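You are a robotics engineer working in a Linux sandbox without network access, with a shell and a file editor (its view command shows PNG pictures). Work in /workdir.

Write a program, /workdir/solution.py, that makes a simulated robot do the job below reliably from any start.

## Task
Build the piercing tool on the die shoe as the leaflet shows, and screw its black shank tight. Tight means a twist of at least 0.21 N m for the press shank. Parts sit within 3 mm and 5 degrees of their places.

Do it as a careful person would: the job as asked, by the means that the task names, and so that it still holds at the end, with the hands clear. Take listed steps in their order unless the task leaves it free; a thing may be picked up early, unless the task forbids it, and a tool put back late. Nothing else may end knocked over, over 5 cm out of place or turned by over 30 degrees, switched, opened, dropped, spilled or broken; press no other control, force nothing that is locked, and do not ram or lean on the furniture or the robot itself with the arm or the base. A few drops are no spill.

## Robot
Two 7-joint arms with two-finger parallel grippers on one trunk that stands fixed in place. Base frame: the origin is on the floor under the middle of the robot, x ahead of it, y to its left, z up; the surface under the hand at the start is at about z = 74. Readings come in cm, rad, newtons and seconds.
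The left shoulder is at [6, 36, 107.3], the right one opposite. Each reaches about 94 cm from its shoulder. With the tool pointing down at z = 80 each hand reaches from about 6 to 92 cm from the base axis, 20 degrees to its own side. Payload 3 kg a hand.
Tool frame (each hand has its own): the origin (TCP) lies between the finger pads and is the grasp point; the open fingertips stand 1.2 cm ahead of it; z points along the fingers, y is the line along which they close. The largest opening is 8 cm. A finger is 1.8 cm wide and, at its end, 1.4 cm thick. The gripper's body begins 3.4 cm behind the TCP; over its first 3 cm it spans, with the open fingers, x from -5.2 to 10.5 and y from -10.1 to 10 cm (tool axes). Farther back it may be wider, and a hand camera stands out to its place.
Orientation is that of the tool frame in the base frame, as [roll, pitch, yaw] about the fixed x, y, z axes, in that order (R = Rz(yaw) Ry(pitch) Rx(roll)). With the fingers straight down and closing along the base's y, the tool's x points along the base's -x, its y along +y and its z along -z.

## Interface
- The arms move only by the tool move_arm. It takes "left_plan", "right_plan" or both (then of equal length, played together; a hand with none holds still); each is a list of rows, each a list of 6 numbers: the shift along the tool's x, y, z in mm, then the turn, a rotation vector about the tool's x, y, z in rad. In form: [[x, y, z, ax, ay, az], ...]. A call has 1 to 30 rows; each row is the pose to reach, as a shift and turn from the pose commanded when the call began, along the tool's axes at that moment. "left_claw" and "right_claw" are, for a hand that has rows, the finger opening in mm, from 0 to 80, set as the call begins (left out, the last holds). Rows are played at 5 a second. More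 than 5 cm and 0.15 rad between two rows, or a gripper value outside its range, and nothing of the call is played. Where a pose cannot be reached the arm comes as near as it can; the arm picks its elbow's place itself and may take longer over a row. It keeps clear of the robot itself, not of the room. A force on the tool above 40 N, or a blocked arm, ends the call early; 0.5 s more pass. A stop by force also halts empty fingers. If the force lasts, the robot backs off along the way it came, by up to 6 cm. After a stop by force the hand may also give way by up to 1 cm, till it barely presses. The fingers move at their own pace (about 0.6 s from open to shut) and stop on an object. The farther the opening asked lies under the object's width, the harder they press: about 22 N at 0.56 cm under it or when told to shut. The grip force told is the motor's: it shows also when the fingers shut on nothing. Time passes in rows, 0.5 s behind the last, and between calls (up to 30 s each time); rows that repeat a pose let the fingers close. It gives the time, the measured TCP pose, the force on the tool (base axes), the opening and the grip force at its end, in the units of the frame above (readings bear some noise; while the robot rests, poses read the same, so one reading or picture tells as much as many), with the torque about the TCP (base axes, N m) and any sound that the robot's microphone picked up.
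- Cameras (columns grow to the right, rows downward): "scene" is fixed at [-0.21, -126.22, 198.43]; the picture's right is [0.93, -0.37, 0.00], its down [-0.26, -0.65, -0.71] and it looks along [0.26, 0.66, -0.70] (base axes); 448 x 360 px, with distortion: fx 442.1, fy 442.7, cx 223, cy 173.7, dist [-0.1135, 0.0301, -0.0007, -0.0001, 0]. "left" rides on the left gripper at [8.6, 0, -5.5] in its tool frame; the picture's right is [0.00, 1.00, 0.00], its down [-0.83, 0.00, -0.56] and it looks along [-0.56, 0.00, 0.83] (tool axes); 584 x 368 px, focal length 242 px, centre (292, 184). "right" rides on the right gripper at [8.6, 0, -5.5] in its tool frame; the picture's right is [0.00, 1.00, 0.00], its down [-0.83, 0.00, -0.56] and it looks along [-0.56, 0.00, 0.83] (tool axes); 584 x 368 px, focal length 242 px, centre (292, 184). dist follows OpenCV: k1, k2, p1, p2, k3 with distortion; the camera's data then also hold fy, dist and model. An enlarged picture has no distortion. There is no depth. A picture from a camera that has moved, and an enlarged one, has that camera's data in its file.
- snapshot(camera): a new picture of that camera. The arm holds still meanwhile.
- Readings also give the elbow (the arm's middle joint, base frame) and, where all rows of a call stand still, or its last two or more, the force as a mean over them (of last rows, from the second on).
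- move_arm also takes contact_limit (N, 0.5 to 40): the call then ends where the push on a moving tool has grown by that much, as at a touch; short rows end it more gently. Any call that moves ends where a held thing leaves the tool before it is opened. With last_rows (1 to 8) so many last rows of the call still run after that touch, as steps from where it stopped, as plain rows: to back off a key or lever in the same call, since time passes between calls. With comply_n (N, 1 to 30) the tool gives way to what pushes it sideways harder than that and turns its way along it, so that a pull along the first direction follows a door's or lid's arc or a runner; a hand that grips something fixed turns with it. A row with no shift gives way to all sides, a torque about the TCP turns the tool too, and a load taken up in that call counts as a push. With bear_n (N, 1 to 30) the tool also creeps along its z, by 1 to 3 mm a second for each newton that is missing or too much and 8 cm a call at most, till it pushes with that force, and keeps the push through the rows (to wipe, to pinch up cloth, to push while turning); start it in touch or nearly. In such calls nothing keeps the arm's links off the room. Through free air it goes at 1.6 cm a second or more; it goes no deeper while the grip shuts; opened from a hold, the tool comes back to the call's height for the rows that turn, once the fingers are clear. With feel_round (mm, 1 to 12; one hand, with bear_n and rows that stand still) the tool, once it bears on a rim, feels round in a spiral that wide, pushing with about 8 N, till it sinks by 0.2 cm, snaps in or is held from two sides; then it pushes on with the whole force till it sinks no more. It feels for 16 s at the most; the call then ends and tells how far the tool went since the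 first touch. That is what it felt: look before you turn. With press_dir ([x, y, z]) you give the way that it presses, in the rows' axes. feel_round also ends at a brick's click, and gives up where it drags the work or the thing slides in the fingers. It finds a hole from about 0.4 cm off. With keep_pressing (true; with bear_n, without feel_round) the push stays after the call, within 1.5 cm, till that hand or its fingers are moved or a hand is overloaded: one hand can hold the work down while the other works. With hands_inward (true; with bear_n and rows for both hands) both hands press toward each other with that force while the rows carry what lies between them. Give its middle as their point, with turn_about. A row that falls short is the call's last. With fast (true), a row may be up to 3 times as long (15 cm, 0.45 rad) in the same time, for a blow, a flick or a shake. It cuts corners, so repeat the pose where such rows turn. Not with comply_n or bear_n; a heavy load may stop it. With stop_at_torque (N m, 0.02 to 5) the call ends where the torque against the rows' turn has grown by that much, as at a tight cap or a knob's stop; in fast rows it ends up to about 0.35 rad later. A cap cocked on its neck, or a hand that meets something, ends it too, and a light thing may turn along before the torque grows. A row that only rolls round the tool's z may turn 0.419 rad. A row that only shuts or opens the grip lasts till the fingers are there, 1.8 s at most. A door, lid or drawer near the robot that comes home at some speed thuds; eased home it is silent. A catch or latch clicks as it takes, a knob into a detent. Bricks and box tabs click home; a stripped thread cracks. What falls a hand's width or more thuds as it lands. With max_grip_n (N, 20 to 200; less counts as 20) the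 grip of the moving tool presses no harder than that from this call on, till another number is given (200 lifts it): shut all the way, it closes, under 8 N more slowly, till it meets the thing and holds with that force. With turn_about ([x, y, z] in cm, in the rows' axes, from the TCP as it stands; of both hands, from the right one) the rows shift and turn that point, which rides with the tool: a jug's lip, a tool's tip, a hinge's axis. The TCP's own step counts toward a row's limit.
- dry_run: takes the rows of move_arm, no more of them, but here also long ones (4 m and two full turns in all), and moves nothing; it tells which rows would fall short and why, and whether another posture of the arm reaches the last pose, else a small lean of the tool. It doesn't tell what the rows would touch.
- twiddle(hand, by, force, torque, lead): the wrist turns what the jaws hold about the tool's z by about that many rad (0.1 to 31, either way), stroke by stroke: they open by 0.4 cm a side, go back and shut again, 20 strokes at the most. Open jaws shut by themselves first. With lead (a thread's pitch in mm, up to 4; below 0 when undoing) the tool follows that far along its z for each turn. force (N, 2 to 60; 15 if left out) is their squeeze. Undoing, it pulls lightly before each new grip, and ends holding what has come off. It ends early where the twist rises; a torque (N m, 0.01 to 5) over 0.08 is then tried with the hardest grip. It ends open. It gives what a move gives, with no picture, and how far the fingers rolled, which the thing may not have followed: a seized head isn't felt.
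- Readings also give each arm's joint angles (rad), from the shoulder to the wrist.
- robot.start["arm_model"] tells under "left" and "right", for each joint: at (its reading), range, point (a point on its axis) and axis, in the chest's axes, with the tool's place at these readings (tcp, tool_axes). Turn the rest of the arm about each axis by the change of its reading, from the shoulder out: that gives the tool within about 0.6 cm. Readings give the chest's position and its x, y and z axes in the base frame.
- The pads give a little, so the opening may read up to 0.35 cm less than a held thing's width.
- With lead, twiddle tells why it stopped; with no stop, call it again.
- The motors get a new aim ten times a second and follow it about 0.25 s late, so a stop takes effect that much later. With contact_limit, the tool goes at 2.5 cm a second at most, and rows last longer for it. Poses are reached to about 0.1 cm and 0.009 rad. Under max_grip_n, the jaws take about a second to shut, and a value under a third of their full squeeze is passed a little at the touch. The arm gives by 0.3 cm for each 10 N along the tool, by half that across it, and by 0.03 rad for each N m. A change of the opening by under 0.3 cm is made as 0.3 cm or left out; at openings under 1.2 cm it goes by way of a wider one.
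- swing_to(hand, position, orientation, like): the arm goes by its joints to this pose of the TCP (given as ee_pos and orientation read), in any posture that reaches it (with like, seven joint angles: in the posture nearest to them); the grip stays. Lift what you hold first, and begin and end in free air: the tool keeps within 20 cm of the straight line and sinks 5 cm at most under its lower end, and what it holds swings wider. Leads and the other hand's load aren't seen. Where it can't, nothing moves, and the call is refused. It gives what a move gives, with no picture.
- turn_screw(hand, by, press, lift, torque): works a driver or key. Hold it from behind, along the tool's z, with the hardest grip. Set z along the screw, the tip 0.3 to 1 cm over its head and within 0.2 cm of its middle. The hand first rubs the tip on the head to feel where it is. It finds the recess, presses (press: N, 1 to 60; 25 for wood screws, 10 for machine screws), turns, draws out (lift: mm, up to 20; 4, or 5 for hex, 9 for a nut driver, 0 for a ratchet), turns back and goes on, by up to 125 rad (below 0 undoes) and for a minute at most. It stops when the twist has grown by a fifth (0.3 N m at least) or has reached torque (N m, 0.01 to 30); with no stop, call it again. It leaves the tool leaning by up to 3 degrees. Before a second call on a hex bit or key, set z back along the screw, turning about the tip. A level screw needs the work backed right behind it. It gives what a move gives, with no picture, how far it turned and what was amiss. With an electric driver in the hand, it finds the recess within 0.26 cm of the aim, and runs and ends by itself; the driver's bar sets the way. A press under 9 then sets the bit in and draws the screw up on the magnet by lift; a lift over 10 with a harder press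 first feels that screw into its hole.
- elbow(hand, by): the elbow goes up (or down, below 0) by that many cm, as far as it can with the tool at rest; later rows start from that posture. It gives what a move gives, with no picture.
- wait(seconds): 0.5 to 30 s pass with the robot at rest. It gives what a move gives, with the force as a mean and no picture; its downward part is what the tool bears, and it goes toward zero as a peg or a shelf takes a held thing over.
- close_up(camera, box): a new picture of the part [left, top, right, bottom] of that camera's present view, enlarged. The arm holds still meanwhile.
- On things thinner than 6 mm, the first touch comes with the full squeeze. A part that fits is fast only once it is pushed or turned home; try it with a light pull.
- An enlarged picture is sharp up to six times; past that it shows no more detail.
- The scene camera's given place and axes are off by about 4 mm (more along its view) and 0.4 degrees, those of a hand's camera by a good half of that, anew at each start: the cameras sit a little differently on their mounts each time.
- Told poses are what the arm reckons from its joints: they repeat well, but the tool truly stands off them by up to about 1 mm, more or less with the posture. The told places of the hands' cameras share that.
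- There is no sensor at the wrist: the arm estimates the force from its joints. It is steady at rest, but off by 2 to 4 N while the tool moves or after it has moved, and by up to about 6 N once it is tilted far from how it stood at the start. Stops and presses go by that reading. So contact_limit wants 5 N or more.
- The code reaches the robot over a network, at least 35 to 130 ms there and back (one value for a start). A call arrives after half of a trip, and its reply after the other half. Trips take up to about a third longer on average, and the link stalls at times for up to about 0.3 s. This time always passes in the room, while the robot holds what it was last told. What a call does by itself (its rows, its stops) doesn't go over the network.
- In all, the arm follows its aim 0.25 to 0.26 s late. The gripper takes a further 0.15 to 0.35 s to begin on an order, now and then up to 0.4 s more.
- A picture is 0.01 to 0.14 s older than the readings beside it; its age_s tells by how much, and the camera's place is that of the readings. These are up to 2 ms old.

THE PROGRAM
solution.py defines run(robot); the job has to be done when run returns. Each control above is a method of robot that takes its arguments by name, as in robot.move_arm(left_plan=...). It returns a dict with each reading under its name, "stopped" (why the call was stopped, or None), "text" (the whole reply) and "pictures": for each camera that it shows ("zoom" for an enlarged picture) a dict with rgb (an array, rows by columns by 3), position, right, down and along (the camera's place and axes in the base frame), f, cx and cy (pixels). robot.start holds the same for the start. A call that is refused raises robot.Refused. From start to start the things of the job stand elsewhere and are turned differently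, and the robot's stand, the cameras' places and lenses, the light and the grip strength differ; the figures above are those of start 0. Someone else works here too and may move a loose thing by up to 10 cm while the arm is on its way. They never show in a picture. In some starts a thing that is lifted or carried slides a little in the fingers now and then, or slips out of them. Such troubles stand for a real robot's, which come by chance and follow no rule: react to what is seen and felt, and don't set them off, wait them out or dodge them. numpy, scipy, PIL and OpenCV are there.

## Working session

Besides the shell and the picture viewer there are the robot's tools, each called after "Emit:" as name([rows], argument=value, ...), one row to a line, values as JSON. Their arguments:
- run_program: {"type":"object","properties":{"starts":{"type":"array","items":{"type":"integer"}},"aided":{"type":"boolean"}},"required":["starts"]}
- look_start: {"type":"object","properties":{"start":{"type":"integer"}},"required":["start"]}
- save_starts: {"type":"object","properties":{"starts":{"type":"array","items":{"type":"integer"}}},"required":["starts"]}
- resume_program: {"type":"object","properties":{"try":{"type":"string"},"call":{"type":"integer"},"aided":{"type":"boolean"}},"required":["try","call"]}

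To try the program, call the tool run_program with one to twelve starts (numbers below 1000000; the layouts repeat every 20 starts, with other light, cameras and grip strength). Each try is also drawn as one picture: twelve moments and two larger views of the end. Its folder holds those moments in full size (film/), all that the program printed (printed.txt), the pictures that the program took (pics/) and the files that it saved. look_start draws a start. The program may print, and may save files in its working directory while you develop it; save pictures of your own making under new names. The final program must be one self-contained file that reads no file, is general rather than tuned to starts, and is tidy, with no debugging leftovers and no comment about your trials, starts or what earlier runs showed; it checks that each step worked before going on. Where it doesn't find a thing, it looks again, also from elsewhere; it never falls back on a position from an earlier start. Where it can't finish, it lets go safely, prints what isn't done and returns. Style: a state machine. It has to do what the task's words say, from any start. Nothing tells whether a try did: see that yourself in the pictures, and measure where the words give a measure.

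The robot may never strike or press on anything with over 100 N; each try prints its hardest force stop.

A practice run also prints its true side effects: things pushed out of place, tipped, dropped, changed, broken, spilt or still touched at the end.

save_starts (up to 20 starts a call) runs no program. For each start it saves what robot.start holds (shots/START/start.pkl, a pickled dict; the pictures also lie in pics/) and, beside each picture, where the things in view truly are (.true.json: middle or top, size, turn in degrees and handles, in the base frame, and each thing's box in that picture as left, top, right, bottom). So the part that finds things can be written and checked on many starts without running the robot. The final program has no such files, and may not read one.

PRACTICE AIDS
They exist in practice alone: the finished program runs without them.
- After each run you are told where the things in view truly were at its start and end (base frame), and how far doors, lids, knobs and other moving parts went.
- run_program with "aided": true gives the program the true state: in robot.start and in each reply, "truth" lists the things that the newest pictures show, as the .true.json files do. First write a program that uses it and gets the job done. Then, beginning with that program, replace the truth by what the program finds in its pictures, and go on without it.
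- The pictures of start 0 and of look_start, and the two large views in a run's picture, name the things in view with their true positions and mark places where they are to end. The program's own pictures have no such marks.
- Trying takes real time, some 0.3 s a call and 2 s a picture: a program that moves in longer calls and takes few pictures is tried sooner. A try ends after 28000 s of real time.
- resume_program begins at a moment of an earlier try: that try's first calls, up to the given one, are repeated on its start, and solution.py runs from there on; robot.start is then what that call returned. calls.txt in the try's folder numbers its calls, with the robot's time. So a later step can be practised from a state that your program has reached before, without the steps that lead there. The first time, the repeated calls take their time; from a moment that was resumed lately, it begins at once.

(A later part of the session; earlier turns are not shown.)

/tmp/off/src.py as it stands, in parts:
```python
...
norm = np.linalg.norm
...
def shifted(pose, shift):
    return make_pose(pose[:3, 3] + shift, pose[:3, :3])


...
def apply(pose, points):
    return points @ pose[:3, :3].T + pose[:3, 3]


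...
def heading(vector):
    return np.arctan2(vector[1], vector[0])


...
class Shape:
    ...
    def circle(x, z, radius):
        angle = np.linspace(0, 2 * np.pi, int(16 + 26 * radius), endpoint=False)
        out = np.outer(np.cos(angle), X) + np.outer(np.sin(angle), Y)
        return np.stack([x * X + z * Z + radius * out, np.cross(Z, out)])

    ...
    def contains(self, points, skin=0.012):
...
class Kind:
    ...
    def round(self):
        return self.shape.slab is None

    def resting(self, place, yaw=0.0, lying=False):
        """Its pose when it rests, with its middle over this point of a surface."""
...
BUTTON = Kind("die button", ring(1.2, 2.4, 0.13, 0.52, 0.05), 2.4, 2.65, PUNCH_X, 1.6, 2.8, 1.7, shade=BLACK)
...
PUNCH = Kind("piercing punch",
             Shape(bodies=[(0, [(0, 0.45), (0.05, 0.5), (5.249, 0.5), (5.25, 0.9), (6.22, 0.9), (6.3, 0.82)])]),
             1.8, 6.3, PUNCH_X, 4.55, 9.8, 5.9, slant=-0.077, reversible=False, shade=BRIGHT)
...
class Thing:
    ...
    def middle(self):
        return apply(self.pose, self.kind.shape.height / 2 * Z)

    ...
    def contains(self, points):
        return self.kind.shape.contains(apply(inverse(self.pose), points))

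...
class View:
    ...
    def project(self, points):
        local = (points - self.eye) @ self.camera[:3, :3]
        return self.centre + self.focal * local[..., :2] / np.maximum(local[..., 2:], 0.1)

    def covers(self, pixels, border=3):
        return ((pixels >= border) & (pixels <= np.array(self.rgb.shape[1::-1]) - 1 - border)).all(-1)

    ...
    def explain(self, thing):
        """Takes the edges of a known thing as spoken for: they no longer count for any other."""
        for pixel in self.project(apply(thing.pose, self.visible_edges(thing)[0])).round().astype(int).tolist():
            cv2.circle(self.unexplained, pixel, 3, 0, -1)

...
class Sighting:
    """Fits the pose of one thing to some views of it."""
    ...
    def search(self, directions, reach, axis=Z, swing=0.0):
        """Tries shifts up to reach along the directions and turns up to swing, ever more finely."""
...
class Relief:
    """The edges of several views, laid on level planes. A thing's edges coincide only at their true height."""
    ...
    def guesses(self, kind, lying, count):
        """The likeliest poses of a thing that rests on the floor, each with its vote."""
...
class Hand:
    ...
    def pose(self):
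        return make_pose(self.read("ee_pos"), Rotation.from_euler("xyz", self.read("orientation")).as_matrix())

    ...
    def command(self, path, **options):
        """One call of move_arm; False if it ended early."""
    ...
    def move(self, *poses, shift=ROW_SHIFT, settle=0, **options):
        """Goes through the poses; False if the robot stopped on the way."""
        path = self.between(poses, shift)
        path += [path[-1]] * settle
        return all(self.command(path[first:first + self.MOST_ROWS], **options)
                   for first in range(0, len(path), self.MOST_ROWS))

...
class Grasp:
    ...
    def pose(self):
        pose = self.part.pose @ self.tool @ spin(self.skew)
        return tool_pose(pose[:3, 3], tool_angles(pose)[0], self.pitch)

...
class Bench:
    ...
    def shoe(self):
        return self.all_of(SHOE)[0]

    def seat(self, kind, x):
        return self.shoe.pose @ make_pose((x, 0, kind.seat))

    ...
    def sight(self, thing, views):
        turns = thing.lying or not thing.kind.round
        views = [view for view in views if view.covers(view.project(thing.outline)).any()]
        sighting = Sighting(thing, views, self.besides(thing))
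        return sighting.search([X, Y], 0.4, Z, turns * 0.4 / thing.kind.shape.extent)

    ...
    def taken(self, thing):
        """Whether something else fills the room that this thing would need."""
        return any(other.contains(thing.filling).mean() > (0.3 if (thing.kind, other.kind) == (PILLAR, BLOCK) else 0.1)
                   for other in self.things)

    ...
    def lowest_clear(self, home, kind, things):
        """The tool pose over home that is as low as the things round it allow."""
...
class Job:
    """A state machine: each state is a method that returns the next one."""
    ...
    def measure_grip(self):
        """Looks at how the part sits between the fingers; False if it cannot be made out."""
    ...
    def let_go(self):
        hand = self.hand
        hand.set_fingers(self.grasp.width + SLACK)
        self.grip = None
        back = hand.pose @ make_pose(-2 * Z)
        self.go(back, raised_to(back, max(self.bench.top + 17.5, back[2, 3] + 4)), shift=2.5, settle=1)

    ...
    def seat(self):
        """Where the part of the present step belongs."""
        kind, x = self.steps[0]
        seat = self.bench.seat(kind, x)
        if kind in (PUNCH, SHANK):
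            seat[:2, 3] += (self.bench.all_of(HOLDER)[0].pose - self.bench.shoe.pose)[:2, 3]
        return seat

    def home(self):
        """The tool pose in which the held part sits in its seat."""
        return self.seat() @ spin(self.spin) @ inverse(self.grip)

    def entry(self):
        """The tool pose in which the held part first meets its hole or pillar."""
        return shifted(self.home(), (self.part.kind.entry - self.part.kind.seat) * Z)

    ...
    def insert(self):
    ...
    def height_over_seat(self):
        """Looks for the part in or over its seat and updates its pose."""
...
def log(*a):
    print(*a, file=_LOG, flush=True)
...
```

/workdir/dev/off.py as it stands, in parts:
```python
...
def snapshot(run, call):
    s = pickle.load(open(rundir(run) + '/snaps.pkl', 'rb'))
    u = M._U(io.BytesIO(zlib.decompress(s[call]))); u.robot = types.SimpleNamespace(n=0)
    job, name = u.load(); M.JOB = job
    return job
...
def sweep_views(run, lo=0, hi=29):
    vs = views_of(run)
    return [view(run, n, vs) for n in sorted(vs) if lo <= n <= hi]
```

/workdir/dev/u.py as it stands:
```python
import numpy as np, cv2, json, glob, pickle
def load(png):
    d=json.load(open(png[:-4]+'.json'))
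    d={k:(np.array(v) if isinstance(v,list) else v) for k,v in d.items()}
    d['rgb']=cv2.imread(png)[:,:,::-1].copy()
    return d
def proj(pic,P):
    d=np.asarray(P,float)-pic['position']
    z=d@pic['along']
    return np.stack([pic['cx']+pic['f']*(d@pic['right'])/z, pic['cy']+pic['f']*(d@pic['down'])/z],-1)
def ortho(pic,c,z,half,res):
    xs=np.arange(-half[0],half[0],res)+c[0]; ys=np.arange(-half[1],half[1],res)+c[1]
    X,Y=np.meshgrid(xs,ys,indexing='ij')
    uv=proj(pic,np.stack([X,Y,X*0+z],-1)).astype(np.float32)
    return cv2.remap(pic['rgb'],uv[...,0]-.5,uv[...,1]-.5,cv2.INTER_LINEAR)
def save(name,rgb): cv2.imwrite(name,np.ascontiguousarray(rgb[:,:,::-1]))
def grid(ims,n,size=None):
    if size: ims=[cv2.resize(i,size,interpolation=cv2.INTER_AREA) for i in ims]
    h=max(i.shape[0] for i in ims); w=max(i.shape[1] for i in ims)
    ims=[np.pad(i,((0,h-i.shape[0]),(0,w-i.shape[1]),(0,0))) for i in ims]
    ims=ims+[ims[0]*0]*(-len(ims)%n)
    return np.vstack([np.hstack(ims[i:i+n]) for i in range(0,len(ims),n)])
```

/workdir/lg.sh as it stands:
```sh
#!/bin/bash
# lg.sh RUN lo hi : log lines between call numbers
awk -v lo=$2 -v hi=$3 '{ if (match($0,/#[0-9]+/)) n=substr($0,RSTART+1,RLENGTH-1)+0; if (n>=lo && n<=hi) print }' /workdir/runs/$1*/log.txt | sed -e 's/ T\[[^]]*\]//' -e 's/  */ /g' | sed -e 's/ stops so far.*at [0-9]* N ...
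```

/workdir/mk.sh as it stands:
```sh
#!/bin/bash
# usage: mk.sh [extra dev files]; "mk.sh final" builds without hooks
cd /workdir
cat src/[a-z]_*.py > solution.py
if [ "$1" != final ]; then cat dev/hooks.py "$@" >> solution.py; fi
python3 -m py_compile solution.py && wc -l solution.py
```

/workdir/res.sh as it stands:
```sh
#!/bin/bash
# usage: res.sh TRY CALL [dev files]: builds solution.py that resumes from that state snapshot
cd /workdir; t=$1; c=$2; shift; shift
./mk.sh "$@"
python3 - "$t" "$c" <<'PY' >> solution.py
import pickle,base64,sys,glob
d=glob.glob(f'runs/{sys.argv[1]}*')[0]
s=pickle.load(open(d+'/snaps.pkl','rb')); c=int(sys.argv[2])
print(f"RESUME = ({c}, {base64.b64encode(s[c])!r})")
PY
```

```bash
cd /workdir && grep -h CAL runs/032_start3[268]/log.txt | cut -c1-200; for r in runs/0[123]*; do [ -f $r/log.txt ] && awk -v r=$r '/^STATE/{s=$2" "$3" "$4} s=="line_up die button"&&/^    #/{last=$0} s=="insert die button"&&/contact_limit/{print r; print last; print $0}' $r/log.txt; done | sed -E 's/T\[[^]]*\]//; s/ +/ /g; s/\{[^}]*\}//; s/ o2.*el[0-9]+//; s/ \(.*hand\)//' | paste - - - | cut -c6-220
```

```text
CAL right True mount [ 8.58  0.01 -5.45] off [ 0.13  0.01 -0.11] lens [-0.28  0.04  0.7 ] rv[ 0.33  0.06 -0.29] shoe [ 41.96 -15.    73.98] rv[  -0.02   -0.02 -156.67]
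CAL left True mount [ 8.56 -0.01 -5.46] off [ 0.12 -0.02  0.01] lens [-0.17  0.11 -0.03] rv[0.2  0.27 0.37] shoe [ 42.03 -14.98  73.98] rv[  -0.04   -0.03 -156.81]
CAL right True mount [ 8.58  0.01 -5.44] off [-0.09  0.02 -0.11] lens [-0.09  0.14 -0.17] rv[ 0.15 -0.08  0.08] shoe [ 42.02 -14.9   74.01] rv[   0.02    0.02 -157.1 ]
CAL left True mount [ 8.56 -0.01 -5.45] off [-0.1   0.08  0.01] lens [0.19 0.19 0.04] rv[-0.26 -0.07 -0.02] shoe [ 42.   -15.02  73.98] rv[   0.01    0.   -156.96]
CAL right True mount [ 8.57 -0.01 -5.46] off [-0.03 -0.12 -0.13] lens [-0.11  0.01  0.24] rv[ 0.22 -0.38  0.52] shoe [42.04 -5.   74.02] rv[   0.02    0.01 -157.16]
CAL left True mount [ 8.57  0.   -5.46] off [-0.08 -0.1   0.  ] lens [ 0.04 -0.    0.27] rv[-0.03  0.03  0.34] shoe [42.05 -4.99 74.02] rv[   0.04    0.01 -157.3 ]
010_start5		 #65 97s l  p[52.1 -2.2 78.85] a[ 0. -0.7 -0.16] F[-1.3 3.4 13.6]
010_start5		 #66 98s l  p[52.12 -2.22 78.11] a[-0. -1. -0.06] F[-5.4 8.8 24.8]
012_start5		 #94 126s l  p[52.17 -7.76 78.86] a[-0.79 0.2 0.16] F[-1.8 1.2 9.5]
012_start5		 #95 128s l  p[52.16 -7.86 78.24] a[-0.79 -0.3 0.16] F[-3.7 2.9 21.2]
017_start0		 #77 105s l  p[ 41.99 -12.22 79.17] a[-0.01 -0.5 -0.66] F[0. 0.2 0.6] stopped in row 5: contact
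017_start0		 #82 110s l  p[ 42.01 -12.26 79.16] a[-0.01 -0.9 0.16] F[ 1.7 0.5 -0.9] stopped in row 5: contact
017_start0		 #87 115s l  p[ 42.01 -12.22 78.86] a[-0. -4. 0.36] F[-2.1 2.4 12.1]
017_start0		 #88 117s l  p[ 42.04 -12.23 78.02] a[-0. -4.7 0.16] F[-1.6 4.8 22.9]
017_start0		 #115 154s r  p[ 42.1 -12.16 79.88] a[ 0.26 0.5 -0.36] F[0.1 1.5 2.4] stopped in row 4: contact
017_start0		 #141 189s r  p[ 42.09 -12.11 80.43] a[0.26 0. 0.16] F[0.4 0.4 1.4] stops so far: 1, the hardest at 50 N stopped in row 3: contact
017_start0		 #167 224s r  p[ 42.1 -12.09 80.42] a[ 0.26 0.4 -0.06] F[-2.4 -1.4 8. ] stops so far: 2, the hardest at 50 N stopped in row 3: contact
017_start0		 #172 228s r  p[ 42.22 -12.1 80.38] a[ 0.26 -0.2 0.16] F[-0.5 0.1 3.1] stops so far: 2, the hardest at 50 N stopped in row 3: contact
017_start0		 #177 232s r  p[ 42.1 -12.16 80.04] a[ 0.26 -0.4 0.16] F[ 0.7 1.5 -0.4] stops so far: 2, the hardest at 50 N stopped in row 2: contact
017_start0		 #201 266s r  p[ 42.11 -12.07 80.42] a[ 0.26 -1. -0.66] F[-1.9 0.6 1.7] stops so far: 2, the hardest at 50 N stopped in row 3: contact
017_start0		 #228 302s r  p[ 42.22 -12.15 80.43] a[ 0.25 -0.7 -0.04] F[-2.3 0. 5.3] stops so far: 2, the hardest at 50 N stopped in row 3: contact
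017_start0		 #233 306s r  p[ 42.25 -12.14 80.34] a[ 0.26 -0.4 -0.86] F[-1.4 -0.2 0.7] stops so far: 2, the hardest at 50 N stopped in row 3: contact
017_start0		 #259 341s r  p[ 42.11 -12.1 80.43] a[ 0.26 -0.5 0.06] F[-0.1 -0.3 1.6] stops so far: 3, the hardest at 50 N stopped in row 3: contact
017_start0		 #286 376s r  p[ 42.16 -12.1 80.46] a[0.26 0.3 0.06] F[-1.8 -1.4 3.9] stops so far: 3, the hardest at 50 N stopped in row 3: contact
017_start0		 #313 411s r  p[ 42.06 -12.18 80.41] a[ 0.27 -0.1 0.66] F[-1.5 -0.4 1.6] stops so far: 3, the hardest at 50 N stopped in row 3: contact
018_start0		 #78 105s r  p[ 42.08 -12.16 78.89] a[-0. -0.2 0.56] F[-1.6 -3.6 12.1]
018_start0		 #79 108s r  p[ 42.13 -12.21 78.08] a[-0. -1. 0.36] F[-0.5 0.5 2.3] stopped in row 8: contact
018_start0		 #99 130s r  p[ 42.07 -17.81 78.98] a[-0.78 0.7 0.16] F[-0.3 -0.8 2.7] stopped in row 5: contact
018_start0		 #100 132s r  p[ 42.06 -17.77 78.03] a[-0.79 0.5 -0.06] F[1.5 0.6 0.8] stopped in row 11: contact
019_start0		 #89 121s l  p[ 42. -12.23 79.08] a[ 0.01 0.2 -0.16] F[0.5 0.2 1.2] stopped in row 5: contact
019_start0		 #90 122s l  p[ 41.94 -12.26 78.72] a[-0. -0.9 0.16] F[ 0.8 4.6 16.1]
019_start0		 #115 163s r  p[ 42.09 -17.75 78.68] a[ 0.78 0. -0.36] F[-1. -0.3 10.5]
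019_start0		 #116 164s r  p[ 42.11 -17.72 78.48] a[ 0.78 0. -0.36] F[-1.1 -1.5 15. ]
020_start21		 #76 103s l  p[47.11 7.72 78.85] a[ 0. -0.4 -0.56] F[-1.8 0.3 2.5] stopped in row 5: contact
020_start21		 #77 104s l  p[47.12 7.74 78.66] a[ 0. 0.2 -0.36] F[-2.7 1. 13.5]
020_start21		 #101 134s l  p[47.06 2.07 79.16] a[-0.79 0. -0.36] F[-1. -0.5 1. ] stopped in row 5: contact
020_start21		 #102 136s l  p[46.99 2.16 78.97] a[-0.79 -0.7 -0.36] F[-9.4 4.3 23.1]
020_start21		 #107 141s l  p[47.18 2.02 79.02] a[-0.79 9.9 -0.16] F[-1.5 -1. 1.3] stopped in row 4: contact
020_start21		 #108 142s l  p[47.11 1.99 78.71] a[-0.79 9.9 -0.36] F[-4.7 1.3 14.2]
022_start22		 #96 128s r  p[47.01 2.81 78.82] a[-0.01 0.2 0.56] F[-0.9 2. -1.8] stopped in row 8: contact
024_start23		 #76 133s l  p[42.12 -2.32 79.27] a[0.01 0. 0.36] F[-1.3 0.3 0.5] stopped in row 6: contact
024_start23		 #107 175s l  p[42.07 -7.9 78.84] a[-0.78 -0.9 -0.16] F[-0.1 0.6 0.7] stopped in row 8: contact
029_start0		 #91 157s l  p[ 41.97 -12.24 78.93] a[ 0. -0.3 -0.36] F[1.2 0.4 0.3] stopped in row 8: contact
029_start0		 #184 254s r  p[ 42.09 -17.78 78.78] a[ 0.78 0. -0.04] F[ 0.6 0.1 -1.6] stopped in row 8: contact
032_start32	 #75 138s l p[ 41.98 -12.1 79.8 ] a[0.01 0. 0.36] F[-0.6 -1.2 1.8]	 #76 140s l  p[ 42.08 -12.14 78.96] a[0.01 0. 0.16] F[ 1.8 -1. 2.1] stopped in row 8: contact
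032_start32	 #106 181s l p[ 41.87 -17.6 80.05] a[-0.79 2.4 0.06] F[ 0. -0.7 2. ]	 #107 184s l  p[ 41.9 -17.58 79.3 ] a[-0.79 2.6 -0.06] F[-0.4 -1.3 2.1] stopped in row 7: contact
032_start36	 #75 132s l p[ 42.04 -12.2 79.92] a[ 0.01 0.1 -0.16] F[ 0.2 -0.6 -0.9]	 #76 134s l  p[ 42.07 -12.23 79.15] a[ 0.01 0.1 -0.16] F[-0.3 -0.2 0.4] stopped in row 7: contact
032_start36	 #107 176s l p[ 42.02 -17.79 79.78] a[-0.79 0.2 -0.16] F[-0.5 -0.1 -0.8]	 #108 179s l  p[ 42.1 -17.97 78.71] a[-0.79 0.2 0.66] F[0.8 0.2 0. ] stopped in row 8: contact
032_start38	 #77 142s r p[42.02 -2.19 79.8 ] a[-0. 0.3 0.36] F[ 1.5 -1.2 -0.3]	 #78 144s r  p[42.02 -2.11 79.22] a[-0. 0.3 0.16] F[-0.1 -0.4 0.7] stopped in row 6: contact
032_start38	 #153 245s l p[42.2 -2.25 80.7 ] a[-0.01 -0.3 -0.66] F[-0.8 -1.2 17.8]	 #154 246s l  p[42.09 -2.19 80.54] a[-0.01 0. -0.16] F[-0.1 -1.6 -2.8] stopped in row 3: contact
032_start38	 #176 276s l p[42.13 -2.23 80.71] a[-0. -0.5 -0.16] F[-2.3 1. 17.3]	 #177 277s l  p[42.18 -2.18 80.46] a[-0. -0.2 -0.16] F[-0.5 -1.1 1.8] stopped in row 4: contact
032_start38	 #181 280s l p[42.08 -2.31 80.42] a[-0.01 -4. -1.36] F[-4.5 -0.4 19.8]	 #182 281s l  p[42.02 -2.22 80.41] a[-0.01 -4.2 -1.56] F[ 0.8 -3.6 0.6] stopped in row 3: contact
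```

```bash
cd /workdir && ./lg.sh 032_start32 95 122 210 | grep -v "dry " | cut -c1-200
```

```text
STATE take die button seat #95 real 218 cpu 47
 #96 169s l p[42.54 18.28 81.06] a[-0.26 -0.2 0.04] F[ 0.6 -0.7 1.9] o3.59 g0.1 el137
 SEE measure die button sc 0.87 n [201] at [42.5 18.24 73.96] d [-0. -0.04 -0.01] r [0.07 0.02 0. ]
 #98 170s l p[42.54 18.18 79.67] a[-0.26 -0.2 0.04] F[-1.4 -0.3 1.2] o3.59 g0.1 el136
 #99 172s l {'contact_limit': 12} p[42.51 18.24 76.58] a[-0.27 0. -0.06] F[-0.6 -0.7 3.1] o3.59 g0.1 el134
 #100 173s l {'left_claw': 0.0, 'max_grip_n': 200} p[42.51 18.23 76.59] a[-0.27 0. -0.06] F[-0.3 -0.9 3.1] o2.33 g38.2 el134
 #101 175s l p[42.49 18.23 80.08] a[-0.27 0.2 -0.06] F[0.8 0.2 0.8] o2.33 g37.5 el136
STATE carry die button seat #101 real 224 cpu 47
 #103 180s l p[ 42.1 -17.76 81.41] a[-0.79 -0.2 -0.06] F[0.7 0.4 0.5] o2.33 g38.7 el127
STATE line_up die button seat #103 real 230 cpu 47
 SEE measure_grip die button sc 0.74 n [158] at [ 42.3 -18.03 78.6 ] d [ 0.24 -0.27 -0.18] r [-1.85 -1.9 -0.02]
 GRIP [-0.34 -0.02 2.81] was [0.01 0. 2.63] turn [-0.04 -2.66 0.02]
 #105 181s l p[ 41.85 -17.57 80.68] a[-0.79 2.6 0.06] F[-0.7 -0.5 2.4] o2.33 g37.9 el127
 #106 181s l p[ 41.87 -17.6 80.05] a[-0.79 2.4 0.06] F[ 0. -0.7 2. ] o2.33 g38.3 el126
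STATE insert die button seat #106 real 233 cpu 47
 #107 184s l {'contact_limit': 8} p[ 41.9 -17.58 79.3 ] a[-0.79 2.6 -0.06] F[-0.4 -1.3 2.1] o2.33 g37.6 el126 stopped in row 7 (left hand): contact
 #108 185s l {'left_claw': 30.999999999999996} p[ 41.9 -17.58 79.31] a[-0.79 2.6 -0.06] F[-0.5 -1.2 2.9] o3.15 g0.1 el126
 #109 187s l p[ 41.98 -17.53 91.46] a[-0.79 2.6 -0.06] F[ 0.5 -2.6 2.3] o3.15 g0.1 el131
STATE press die button seat #109 real 238 cpu 47
 #110 188s l {'left_claw': 0.0} p[ 41.98 -17.53 91.45] a[-0.79 2.6 -0.06] F[ 0.6 -2.4 2.1] o0.0 g27.4 el131
 #111 190s l p[ 41.96 -17.78 80.68] a[-0.79 0.2 -0.36] F[0.1 1.2 1.9] o0.0 g27.3 el127
 #112 193s l p[ 42.15 -17.85 80.23] a[-0.79 -0.3 -0.16] F[-3. 4.4 15. ] o0.0 g27.6 el126
 #113 195s l p[ 42.18 -17.87 80.22] a[-0.79 -0.3 -0.16] F[-3.9 5.8 18.7] o0.0 g27.3 el126
 #114 196s l p[ 42.18 -17.89 80.22] a[-0.79 -0.5 -0.16] F[-4.8 7.6 22.5] o0.0 g27.4 el126
 #115 197s l p[ 42.18 -17.88 80.21] a[-0.79 -0.9 -0.16] F[-3.9 6.4 25.5] o0.0 g27.9 el126
 #116 199s l p[ 42.18 -17.87 80.21] a[-0.79 -0.9 -0.16] F[-4.6 7.1 27.6] o0.0 g27.6 el126
 #117 200s l p[ 42.18 -17.87 80.21] a[-0.79 -0.9 -0.16] F[-5.7 8.8 31.6] o0.0 g27.8 el126
 #118 202s l p[ 42.18 -17.88 80.21] a[-0.79 -1.1 -0.16] F[-6.8 10.6 35.9] o0.0 g28.2 el126
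 #119 203s l p[ 42.11 -17.72 91.48] a[-0.79 0.2 -0.36] F[0.2 0.8 2.2] o0.0 g27.7 el131
 #120 205s l {'left_claw': 30.999999999999996} p[ 42.12 -17.73 91.48] a[-0.79 0.2 -0.36] F[0.1 0.7 2. ] o3.11 g0.0 el131
SETBACK the die button could not be pressed home
STATE recover die button seat #120 real 258 cpu 47
 #121 206s l {'left_claw': 36.0} p[ 42.12 -17.73 91.48] a[-0.79 0.2 -0.36] F[0.2 0.7 2.1] o3.59 g0.1 el131
 #122 207s l p[ 42.12 -17.7 104.02] a[-0.79 0. -0.36] F[0. 1.3 1.6] o3.59 g0.1 el134
```

```bash
cd /workdir && python3 - <<'E'
import cv2,glob,sys
sys.path.insert(0,'dev')
from u import grid
import numpy as np
fs=['runs/032_start32/fit_0104_0.jpg','runs/032_start38/fit_0075_0.jpg']
ims=[cv2.imread(f) for f in fs]
print([i.shape for i in ims])
cv2.imwrite('pics/m.png',np.hstack(ims))
E
```

```text
[(368, 584, 3), (368, 584, 3)]
```

View /workdir/pics/m.png

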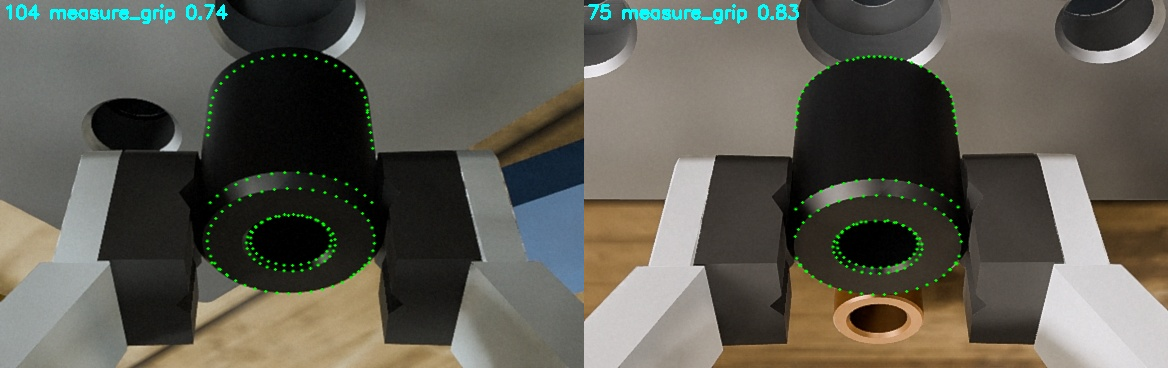

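```bash
cd /workdir && ./lg.sh 032_start38 126 190 210 | grep -v "dry " | grep -E "STATE|SEE|SETB" | cut -c1-170; cat > t4.py <<'E'
import sys,re,time; sys.path.insert(0,'/workdir/dev')
from off import *
for run,call,lo,hi in (('032_start38',90,90,99),('032_start38',90,100,126),('032_start32',120,120,129),('032_start32',120,130,156)):
    job=snapshot(run,call); b=job.bench; b.things=[t for t in b.things if t is not job.part]
    vs=sweep_views(run,lo,hi)
    for t in b.things:
        for v in vs: v.explain(t)
    for x in BUTTON.seats:
        s=Sighting(Thing(BUTTON,shifted(b.seat(BUTTON,x),.6*Z)),vs,b.things).search([Z],.8)
        th=Thing(BUTTON,s.pose)
        print(run,lo,x,s.pose[:3,3],round(s.score,2),round(s.belief,2),len(s.shown),b.taken(th), b.shoe.contains(th.filling).mean())
    if lo in(90,120):
        ims=[]
        for v in vs:
            im=v.rgb[:,:,::-1]; u=v.project(b.shoe.middle).astype(int); ims.append(cv2.resize(cv2.getRectSubPix(im.copy(),(200,130),tuple(map(float,u))),None,fx=2,fy=2,interpolation=cv2.INTER_CUBIC))
        cv2.imwrite(f'/tmp/off/r{lo}.png',np.hstack(ims))
cv2.imwrite('/workdir/pics/m.png',np.vstack([cv2.imread(f'/tmp/off/r{k}.png') for k in (90,120)]))
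E
python3 t4.py
```

```text
STATE next_step #126 real 249 cpu 53
SETBACK the die button was not found
STATE recover #126 real 249 cpu 53
STATE next_step #134 real 256 cpu 54
STATE approach die button seat #138 real 258 cpu 54
 SEE measure die button sc 0.88 n [203] at [33.32 -3.17 74.03] d [-0.01 -0.04 0.01] r [ 0.07 -0.06 0. ]
STATE take die button seat #142 real 264 cpu 54
 SEE measure die button sc 0.89 n [201] at [33.3 -3.17 74.04] d [-0.02 -0. 0.01] r [ 0.06 -0.07 0. ]
STATE carry die button seat #148 real 270 cpu 54
STATE line_up die button seat #150 real 274 cpu 54
 SEE measure_grip die button sc 0.84 n [147] at [42.07 -2.23 78.89] d [-0.01 0.01 -0.04] r [ 0.35 -0.2 0. ]
STATE insert die button seat #153 real 278 cpu 55
STATE back_off die button seat #154 real 281 cpu 55
STATE put_down die button seat #155 real 283 cpu 55
 SEE measure_grip die button sc 0.84 n [147] at [41.93 -2.24 79.17] d [-0.12 0. 0.24] r [ 0.35 4.79 -0.02]
STATE next_step die button seat #161 real 302 cpu 57
STATE approach die button seat #162 real 302 cpu 57
 SEE measure die button sc 0.96 n [203] at [35.37 15.05 74.03] d [-0.06 -0.01 0.01] r [ 0.04 -0.09 0. ]
STATE take die button seat #165 real 304 cpu 57
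 SEE measure die button sc 0.90 n [201] at [35.35 15.04 74.04] d [-0.02 -0.01 0. ] r [ 0.03 -0.08 -0. ]
STATE carry die button seat #171 real 311 cpu 57
STATE line_up die button seat #173 real 316 cpu 58
 SEE measure_grip die button sc 0.87 n [158] at [42.08 -2.2 78.86] d [-0.01 -0. -0. ] r [ 0.01 -0.1 -0. ]
STATE insert die button seat #176 real 319 cpu 58
STATE back_off die button seat #177 real 323 cpu 58
STATE line_up die button seat #178 real 324 cpu 58
 SEE measure_grip die button sc 0.87 n [151] at [41.93 -2.18 79.1 ] d [-0.13 0.01 0.29] r [ 0.87 4.01 -0.03]
STATE insert die button seat #181 real 327 cpu 58
STATE back_off die button seat #182 real 330 cpu 58
STATE line_up die button seat #183 real 332 cpu 58
032_start38 90 -2.8 [42.04 -2.2  76.75] 0.13 0.15 3 False 0.0
032_start38 90 2.8 [42.03 -7.8  77.17] 0.0 0.0 3 False 0.0
032_start38 100 -2.8 [42.04 -2.2  76.49] 0.25 0.29 4 False 0.0
032_start38 100 2.8 [42.03 -7.8  77.05] -0.01 -0.01 3 False 0.0
032_start32 120 -2.8 [ 42.02 -12.17  77.02] 0.03 0.04 3 True 0.0
032_start32 120 2.8 [ 42.04 -17.77  77.07] 0.07 0.1 3 False 0.0
032_start32 130 -2.8 [ 42.02 -12.17  76.56] 0.03 0.03 4 True 0.0
032_start32 130 2.8 [ 42.04 -17.77  76.78] 0.07 0.09 4 False 0.0
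```

View /workdir/pics/m.png

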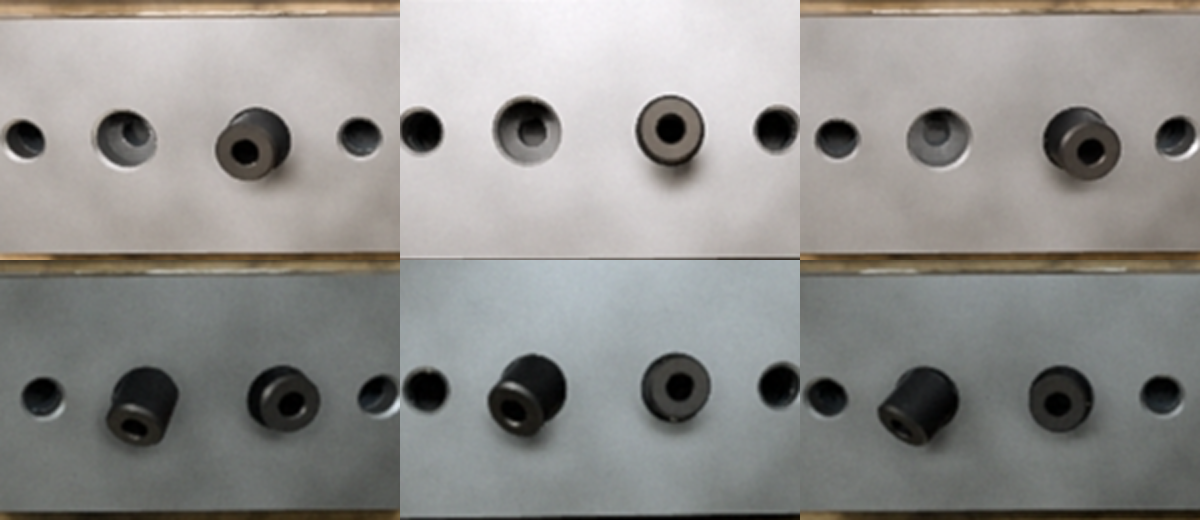

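```bash
cd /workdir && ./lg.sh 032_start36 305 500 210 | grep -v "dry " | grep -E "STATE|SEE|SETB|slip|left the" | cut -c1-190 | head -24; cat > t4.py <<'E'
import sys,re,time; sys.path.insert(0,'/workdir/dev')
from off import *
run='032_start36'
job=snapshot(run,319); b=job.bench; b.things=[t for t in b.things if t is not job.part]
print([(t.kind.name,t.middle.round(1).tolist()) for t in b.things if t.loose])
ims=[]
for lo,hi in ((319,328),(329,356)):
    vs=sweep_views(run,lo,hi)
    for t in b.things:
        for v in vs: v.explain(t)
    for yaw in (178,-2,88,-92):
        s=b.sight(Thing(PUNCH,PUNCH.resting((36.9,16.5,74),np.radians(yaw),True)),vs)
        print(lo,yaw,s.pose[:3,3],round(s.score,2),round(s.belief,2),len(s.shown))
    R=Relief(vs,b.top); g=R.guesses(PUNCH,True,72); print([(i,round(float(v),2),t.middle.round(1).tolist()) for i,(v,t) in enumerate(g) if i<3 or norm(t.middle[:2]-(36.9,16.5))<3])
    for v in vs:
        u=v.project(np.array((36.9,16.5,74.7)))
        if v.covers(u): ims.append(cv2.resize(cv2.getRectSubPix(v.rgb[:,:,::-1].copy(),(150,130),tuple(map(float,u))),None,fx=2,fy=2,interpolation=cv2.INTER_CUBIC))
cv2.imwrite('/workdir/pics/m.png',np.hstack(ims[:4]))
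E
python3 t4.py
```

```text
STATE check punch plate seat #305 real 578 cpu 70
 SEE height_over_seat punch plate sc 0.56 n [231, 335] at [ 41.9 -14.9 82.44] d [-0.12 -0. 0.02] r [-0.08 -0.22 0.35]
STATE next_step punch plate seat #307 real 579 cpu 70
STATE approach piercing punch seat #308 real 580 cpu 70
 SEE measure piercing punch sc 0.77 n [168] at [27.52 19.84 74.02] d [-0.23 -0.05 0. ] r [ 0.03 -0. 0. ]
STATE take piercing punch seat #311 real 583 cpu 70
 SEE measure piercing punch sc 0.85 n [172] at [27.5 19.86 74.02] d [-0.02 0.02 -0. ] r [ 0.06 -0.01 -0. ]
STATE carry piercing punch seat #317 real 589 cpu 70
 #319 485s r p[37.37 11.54 82.18] a[ 1.89 0.4 -0.16] F[-2. 0.7 0.1] o0.0 g21.4 el132 stopped in row 7 (right hand): the held thing left the tool; the commanded pose is now the measured one
SETBACK the piercing punch slipped out
STATE recover piercing punch seat #319 real 592 cpu 71
STATE next_step #355 real 644 cpu 86
SETBACK the piercing punch was not found
STATE recover #355 real 644 cpu 86
STATE next_step #391 real 699 cpu 100
SETBACK the piercing punch was not found
STATE recover #391 real 699 cpu 100
STATE next_step #426 real 750 cpu 115
SETBACK the piercing punch was not found
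STATE recover #426 real 750 cpu 115
STATE next_step #461 real 799 cpu 130
SETBACK the piercing punch was not found
STATE recover #461 real 799 cpu 130
[('blue top plate', [40.6, -37.8, 74.6]), ('piercing punch', [66.2, 21.7, 77.2]), ('press shank', [46.7, -31.0, 75.4])]
319 178 [39.86 15.95 74.49] -0.11 -0.11 3
319 -2 [33.53 17.07 74.49] -0.2 -0.2 3
319 88 [37.71 13.65 74.49] -0.07 -0.06 3
319 -92 [36.65 19.71 74.49] -0.08 -0.08 3
[(0, 0.43, [44.1, -7.7, 74.7]), (1, 0.36, [37.1, 16.7, 74.7]), (2, 0.35, [38.1, -0.3, 74.7])]
329 178 [39.96 15.63 74.49] -0.1 -0.1 5
329 -2 [33.68 17.45 74.49] -0.08 -0.08 5
329 88 [37.29 13.32 74.49] -0.08 -0.07 6
329 -92 [36.72 19.67 74.49] -0.21 -0.2 6
[(0, 0.34, [78.9, 45.6, 74.7]), (1, 0.32, [65.7, 56.2, 74.7]), (2, 0.31, [39.5, 58.8, 74.7]), (5, 0.31, [37.1, 16.6, 74.7]), (25, 0.26, [36.7, 15.2, 74.7])]
```

View /workdir/pics/m.png

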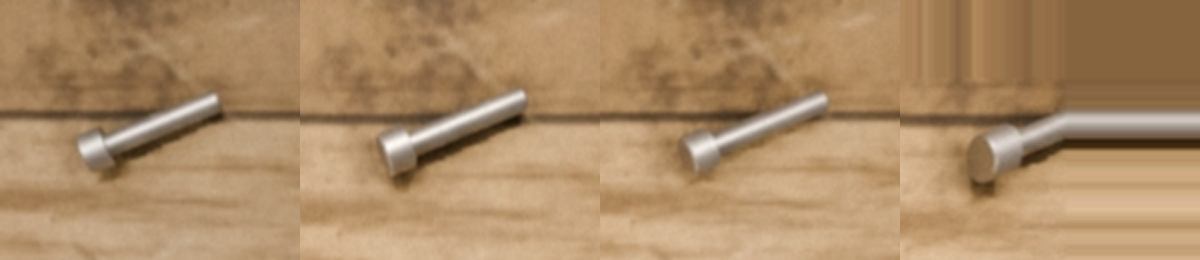

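```bash
cd /workdir && cat > t4.py <<'E'
import sys,re,time; sys.path.insert(0,'/workdir/dev')
from off import *
run='032_start36'
job=snapshot(run,319); b=job.bench; b.things=[t for t in b.things if t is not job.part]
ims=[]
for lo,hi in ((319,328),(329,356)):
    vs=sweep_views(run,lo,hi)
    for t in b.things:
        for v in vs: v.explain(t)
    R=Relief(vs,b.top); g=R.guesses(PUNCH,True,24)
    for i,(v,t) in enumerate(g[:8]):
        s=b.sight(t,vs); print(lo,i,round(float(v),2),t.middle.round(1),round(np.degrees(heading(t.pose[:3,2]))),'->',Thing(PUNCH,s.pose).middle,round(np.degrees(heading(s.pose[:3,2]))),round(s.score,2),round(s.belief,2),[e.shape[1] for _,e in s.shown])
        if norm(t.middle[:2]-(36.9,16.5))<1 and lo==319:
            for v,e in s.shown:
                u=v.project(np.array((36.9,16.5,74.7))); im=cv2.resize(cv2.getRectSubPix(v.rgb[:,:,::-1].copy(),(100,80),tuple(map(float,u))),None,fx=4,fy=4,interpolation=cv2.INTER_CUBIC)
                for p in (v.project(apply(s.pose,e[0]))-u+(50,40))*4-.5: cv2.circle(im,tuple(np.round(p*16).astype(int)),14,(0,255,0),-1,cv2.LINE_AA,4)
                ims.append(im)
cv2.imwrite('/workdir/pics/m.png',np.hstack(ims[:3]))
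E
python3 t4.py
```

```text
319 0 0.43 [44.1 -7.7 74.7] 0 -> [43.64 -8.22 74.75] -9 0.0 0.0 []
319 1 0.36 [37.1 16.7 74.7] -68 -> [36.82 16.62 74.75] -68 0.28 0.28 [202, 177, 179]
319 2 0.35 [38.1 -0.3 74.7] -75 -> [38.15 -0.36 74.75] -77 0.15 0.15 [199, 201, 190]
319 3 0.35 [37.7 -1.7 74.7] -90 -> [37.27 -1.76 74.75] -91 0.01 0.01 [159, 174, 166]
319 4 0.34 [37.1 -0.5 74.7] -60 -> [37.43 -0.56 74.75] -60 0.17 0.17 [200, 200, 200]
319 5 0.28 [39.7 24.9 74.7] 165 -> [39.42 24.38 74.75] 174 0.01 0.01 [179, 191, 180]
319 6 0.28 [45.5 -4.3 74.7] -23 -> [45.71 -4.25 74.75] -27 0.11 0.07 [154, 180, 154]
319 7 0.27 [33.5 -6.1 74.7] -173 -> [33.04 -6.5  74.75] -178 0.15 0.15 [201, 179]
329 0 0.34 [78.9 45.6 74.7] 60 -> [78.45 45.26 74.75] 55 0.12 0.11 [201, 204]
329 1 0.32 [65.7 56.2 74.7] 90 -> [65.89 55.83 74.75] 89 0.07 0.07 [202, 203]
329 2 0.31 [39.5 58.8 74.7] -173 -> [39.81 58.77 74.75] -172 0.2 0.2 [178, 189]
329 3 0.31 [79.5 28.4 74.7] 68 -> [79.41 28.37 74.75] 68 0.3 0.3 [65, 180, 200]
329 4 0.31 [79.9 45.  74.7] -105 -> [79.75 45.1  74.75] -100 0.31 0.3 [180, 181]
329 5 0.31 [37.1 16.6 74.7] -60 -> [36.93 16.54 74.75] -68 0.28 0.28 [127, 178, 88, 161, 190]
329 6 0.31 [64.1 56.2 74.7] 98 -> [63.8  55.79 74.75] 90 0.2 0.19 [201, 200]
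329 7 0.31 [78.7 47.6 74.7] -60 -> [78.44 47.38 74.75] -53 0.13 0.11 [200, 158]
```

View /workdir/pics/m.png

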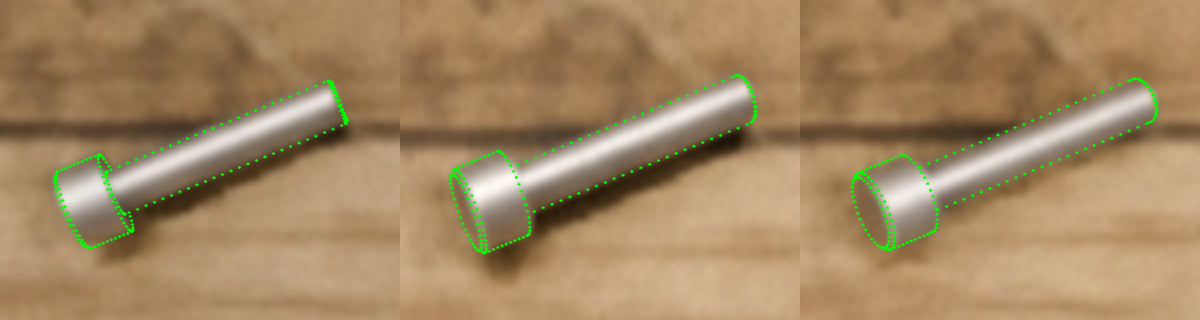

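```bash
cd /workdir && for r in runs/0*; do [ -f $r/log.txt ] && awk -v r=$r '/^STATE/{s=$2" "$3" "$4" "$5} /^    #/&&!/dry/{ if ($0 ~ /left the tool/) {print r, s; print "   ", prev; print "   ", $0}; prev=$0}' $r/log.txt; done | sed -E 's/T\[[^]]*\]//; s/F\[[^]]*\]//; s/ +/ /g; s/\{[^}]*\}//; s/: the held.*//' | cut -c1-150; grep -h "GRIP" runs/0[23]*/log.txt | sed -E 's/[][]/ /g' | awk '{d=sqrt(($2-$6)^2+($4-$8)^2); if (d>0.25) print}' | head -30
```

```text
runs/014_start5 take red spring #200
 #204 278s l  p[53.18 10.66 76.88] a[-0.99 0.7 0.36] o4.37 g0.0 el130
 #205 279s l  p[53.19 10.67 76.88] a[-0.99 0.7 0.36] o2.71 g28.5 el130 stopped in row 1 (left hand)
runs/022_start22 carry die button seat
 #70 91s l p[47.34 33.9 80.07] a[-1.05 0.2 -0.06] o2.35 g27.7 el136
 #72 93s l p[47.15 18.88 85.98] a[-0.54 0.4 0.56] o0.0 g21.8 el138 stopped in row 7 (left hand)
runs/029_start0 carry yellow stripper plate
 #338 474s l p[55.65 -9.92 78.75] a[-1.27 -0.1 0.36] o4.0 g21.6 el124 stops so far: 1, the hardest at 40 N
 #340 476s l p[ 45.87 -13.02 90.78] a[-1.49 -0.5 0.06] o0.0 g0.1 el132 stops so far: 1, the hardest at 40 N stopped in row 6 (left hand)
runs/032_start36 take guide pillar seat
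 #153 238s l  p[50.68 15.17 85.73] a[-1.32 -0.2 0.16] o1.59 g27.0 el136
 #154 240s l p[50.64 15.24 89.24] a[-1.32 -0.2 0.16] o0.0 g21.6 el137 stopped in row 5 (left hand)
runs/032_start36 carry piercing punch seat
 #317 482s r p[27.25 19.81 83.5 ] a[ 2.09 -0.2 -0.04] o1.7 g27.3 el131
 #319 485s r p[37.37 11.54 82.18] a[ 1.89 0.4 -0.16] o0.0 g21.4 el132 stopped in row 7 (right hand)
  GRIP  -0.25 -0.02  2.48  was   0.01 -0.    2.36  turn  -0.1  -1.46  0.   
  GRIP  -0.03 -0.01  2.36  was  -0.25 -0.02  2.48  turn  -0.27 -0.09 -0.   
  GRIP  -0.31  0.01  2.58  was  0.02 0.01 2.45  turn   0.07 -1.88  0.   
  GRIP   0.1  -0.   11.23  was  -0.15  0.01 11.2   turn  0.07 1.76 0.   
  GRIP  -0.34 -0.02  2.81  was  0.01 0.   2.63  turn  -0.04 -2.66  0.02 
  GRIP  0.12 0.01 2.4   was  -0.    0.01  2.65  turn  -0.32  4.79  0.01 
  GRIP  0.1  0.01 2.38  was  -0.02 -0.    2.67  turn  -0.87  4.01  0.02 
```

```bash
cd /workdir && cat dev/ed.py dev/noscrew.py lg.sh sm.sh; cat > dev/feel.py <<'E'

def _insert(self):
    hand, part = self.hand, self.part
    end = self.bench.lowest_clear(self.home(), part.kind, self.others)
    log('entry', self.entry()[:3,3], 'end', end[:3,3])
    hand.move(end, shift=0.2, contact_limit=8)
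    hand.command([hand.aim]*2, bear_n=24, feel_round=2)
    self.measure_grip()
    part.pose = self.seat()
    self.let_go()
    log(self.height_over_seat())
Job.insert = _insert
E
./res.sh 032_start38 77 dev/feel.py
```

```text
def sub(f,a,b,n=1):
    f='/workdir/'+f
    s=open(f).read(); assert s.count(a)>=1,(f,a); open(f,'w').write(s.replace(a,b) if n==0 else s.replace(a,b,n))
def between(f,a,b,new):
    f='/workdir/'+f
    s=open(f).read(); i=s.index(a); j=s.index(b,i+1); open(f,'w').write(s[:i]+new+s[j:])
A,B,C,D,E,F=['src/'+n for n in ('a_geometry.py','b_vision.py','c_finder.py','d_hand.py','e_bench.py','f_job.py')]
_STOP = STOP
STOP = lambda job, state: _STOP(job, state) or state.__name__ == 'screw'
#!/bin/bash
# lg.sh RUN lo hi : log lines between call numbers
awk -v lo=$2 -v hi=$3 '{ if (match($0,/#[0-9]+/)) n=substr($0,RSTART+1,RLENGTH-1)+0; if (n>=lo && n<=hi) print }' /workdir/runs/$1*/log.txt | sed -e 's/ T\[[^]]*\]//' -e 's/  */ /g' | sed -e 's/ stops so far.*at [0-9]* N//' | cut -c1-${4:-200}
#!/bin/bash
# sm.sh RUN... : one-line story of each run
for r in "$@"; do for d in /workdir/runs/$r*; do echo -n "$(basename $d): "; awk '/^STATE take/{a=$0; sub(/ #.*/,"",a); n=split(a,w," "); printf "%s%s ", substr(w[n-1],1,4), (w[n]=="seat"?"":"(" w[n] ")")} /^STATE (press|resume|unscrew|give_up|finish|drag|back_off)/{printf "<%s> ", $2} /^SETBACK/{sub(/SETBACK the /,""); printf "[%s #%s] ", $0, c} /^Traceback/{printf "CRASH "} /^ *#[0-9]+/{c=substr($1,2)} /would fall short/{printf "d "} END{print ""}' $d/log.txt; done; done
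1725 solution.py
```

Emit:
resume_program(try="032_start38", call=77)

```text
start 38: the program ran to its end; ended at 155 s after 6 calls; force stops 0; side effects: none; picture: runs/033_start38/film.png
truly, at the start (base frame, cm): guide pillar middle [57.2, 31.9, 80.8], turned -91.0 degrees; die button middle [27.5, 19.2, 75.2], turned -144.0 degrees; bronze pillar collar middle [54.2, -1.9, 74.8], turned 117.0 degrees; red rubber spring middle [41.8, 24.6, 75.5], turned -169.0 degrees; piercing punch middle [28.0, 26.1, 77.1], turned 90.0 degrees; guide pillar middle [57.1, 27.1, 80.8], turned -91.0 degrees; die button middle [33.3, -3.2, 75.2], turned -149.0 degrees; bronze pillar collar middle [26.4, -7.8, 74.8], turned -6.0 degrees; red rubber spring middle [41.5, 30.8, 75.5], turned 142.0 degrees; piercing punch middle [33.6, -9.7, 77.1], turned 28.0 degrees; yellow stripper plate middle [27.4, -27.1, 74.5], turned 86.0 degrees; punch plate middle [39.3, -33.1, 76.6], turned 99.0 degrees; blue top plate middle [50.2, -42.0, 74.6], turned 86.0 degrees; press shank middle [54.9, -20.8, 75.4], turned -119.0 degrees; pillar block middle [57.0, 24.7, 75.7], turned -91.0 degrees; leaflet middle [71.0, -10.9, 87.3], turned -91.0 degrees
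truly, at the end (base frame, cm): guide pillar middle [57.2, 31.9, 80.8], turned -91.0 degrees; die button middle [42.0, -2.2, 76.8], turned 168.0 degrees; bronze pillar collar middle [54.2, -1.9, 74.8], turned 117.0 degrees; red rubber spring middle [41.8, 24.6, 75.5], turned -169.0 degrees; piercing punch middle [28.0, 26.1, 77.1], turned 90.0 degrees; guide pillar middle [57.1, 27.1, 80.8], turned -91.0 degrees; die button middle [33.3, -3.2, 75.2], turned -149.0 degrees; bronze pillar collar middle [26.4, -7.8, 74.8], turned -6.0 degrees; red rubber spring middle [41.5, 30.8, 75.5], turned 142.0 degrees; piercing punch middle [33.6, -9.7, 77.1], turned 28.0 degrees; yellow stripper plate middle [27.4, -27.1, 74.5], turned 86.0 degrees; punch plate middle [39.3, -33.1, 76.6], turned 99.0 degrees; blue top plate middle [50.2, -42.0, 74.6], turned 86.0 degrees; press shank middle [54.9, -20.8, 75.4], turned -119.0 degrees; die shoe middle [42.0, -5.0, 75.4], turned -90.0 degrees; leaflet middle [71.0, -10.9, 87.3], turned -91.0 degrees
```

```bash
cd /workdir && cat runs/033_start38/log.txt | cut -c1-420; ./res.sh 032_start32 106 dev/feel.py
```

```text
STATE _insert die button seat #77 real 0 cpu 0
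entry [42.   -2.2  79.42] end [42.   -2.2  78.37]
    #78 144s  r {'contact_limit': 8} p[42.02 -2.13 79.22] a[-0.    0.4   0.16] F[-0.1 -0.4  0.7] T[0.14 0.   0.06] o2.29 g36.0 el133 stopped in row 6 (right hand): contact
    #79 151s  r {'bear_n': 24, 'feel_round': 2} p[41.97 -2.2  78.1 ] a[ 0.01  0.   -0.56] F[ 1.  -0.9  1.1] T[ 0.1   0.21 -0.01] o2.29 g36.2 el133 the right tool went since the first touch: [-0.03, -0.05, -1.11] stopped in row 2 (right hand): it sank and bears again, or is held from two sides; the commanded pose is now the measured one
  SEE measure_grip die button sc 0.66 n [150] at [42.04 -2.2  75.61] d [-0.02 -0.    0.13] r [-0.08  0.75 -0.  ]
  GRIP [-0.03 -0.    2.47] was [-0.05  0.    2.6 ] turn [0.07 0.75 0.  ]
    #81 153s  r {'right_claw': 30.999999999999996} p[41.97 -2.19 78.1 ] a[ 0.01  0.   -0.56] F[ 1.  -0.8  0.4] T[ 0.17  0.1  -0.03] o3.07 g0.0 el133
    #82 155s  r  p[41.95 -2.17 91.54] a[ 0.01  0.   -0.56] F[ 1.4 -0.2 -0.6] T[ 0.13  0.13 -0.16] o3.07 g0.0 el138
  SEE height_over_seat die button sc 0.84 n [180] at [42.03 -2.18 75.63] d [-0.01  0.02  0.01] r [-0.25  0.35 -0.  ]
0.011125280490773548
1725 solution.py
```

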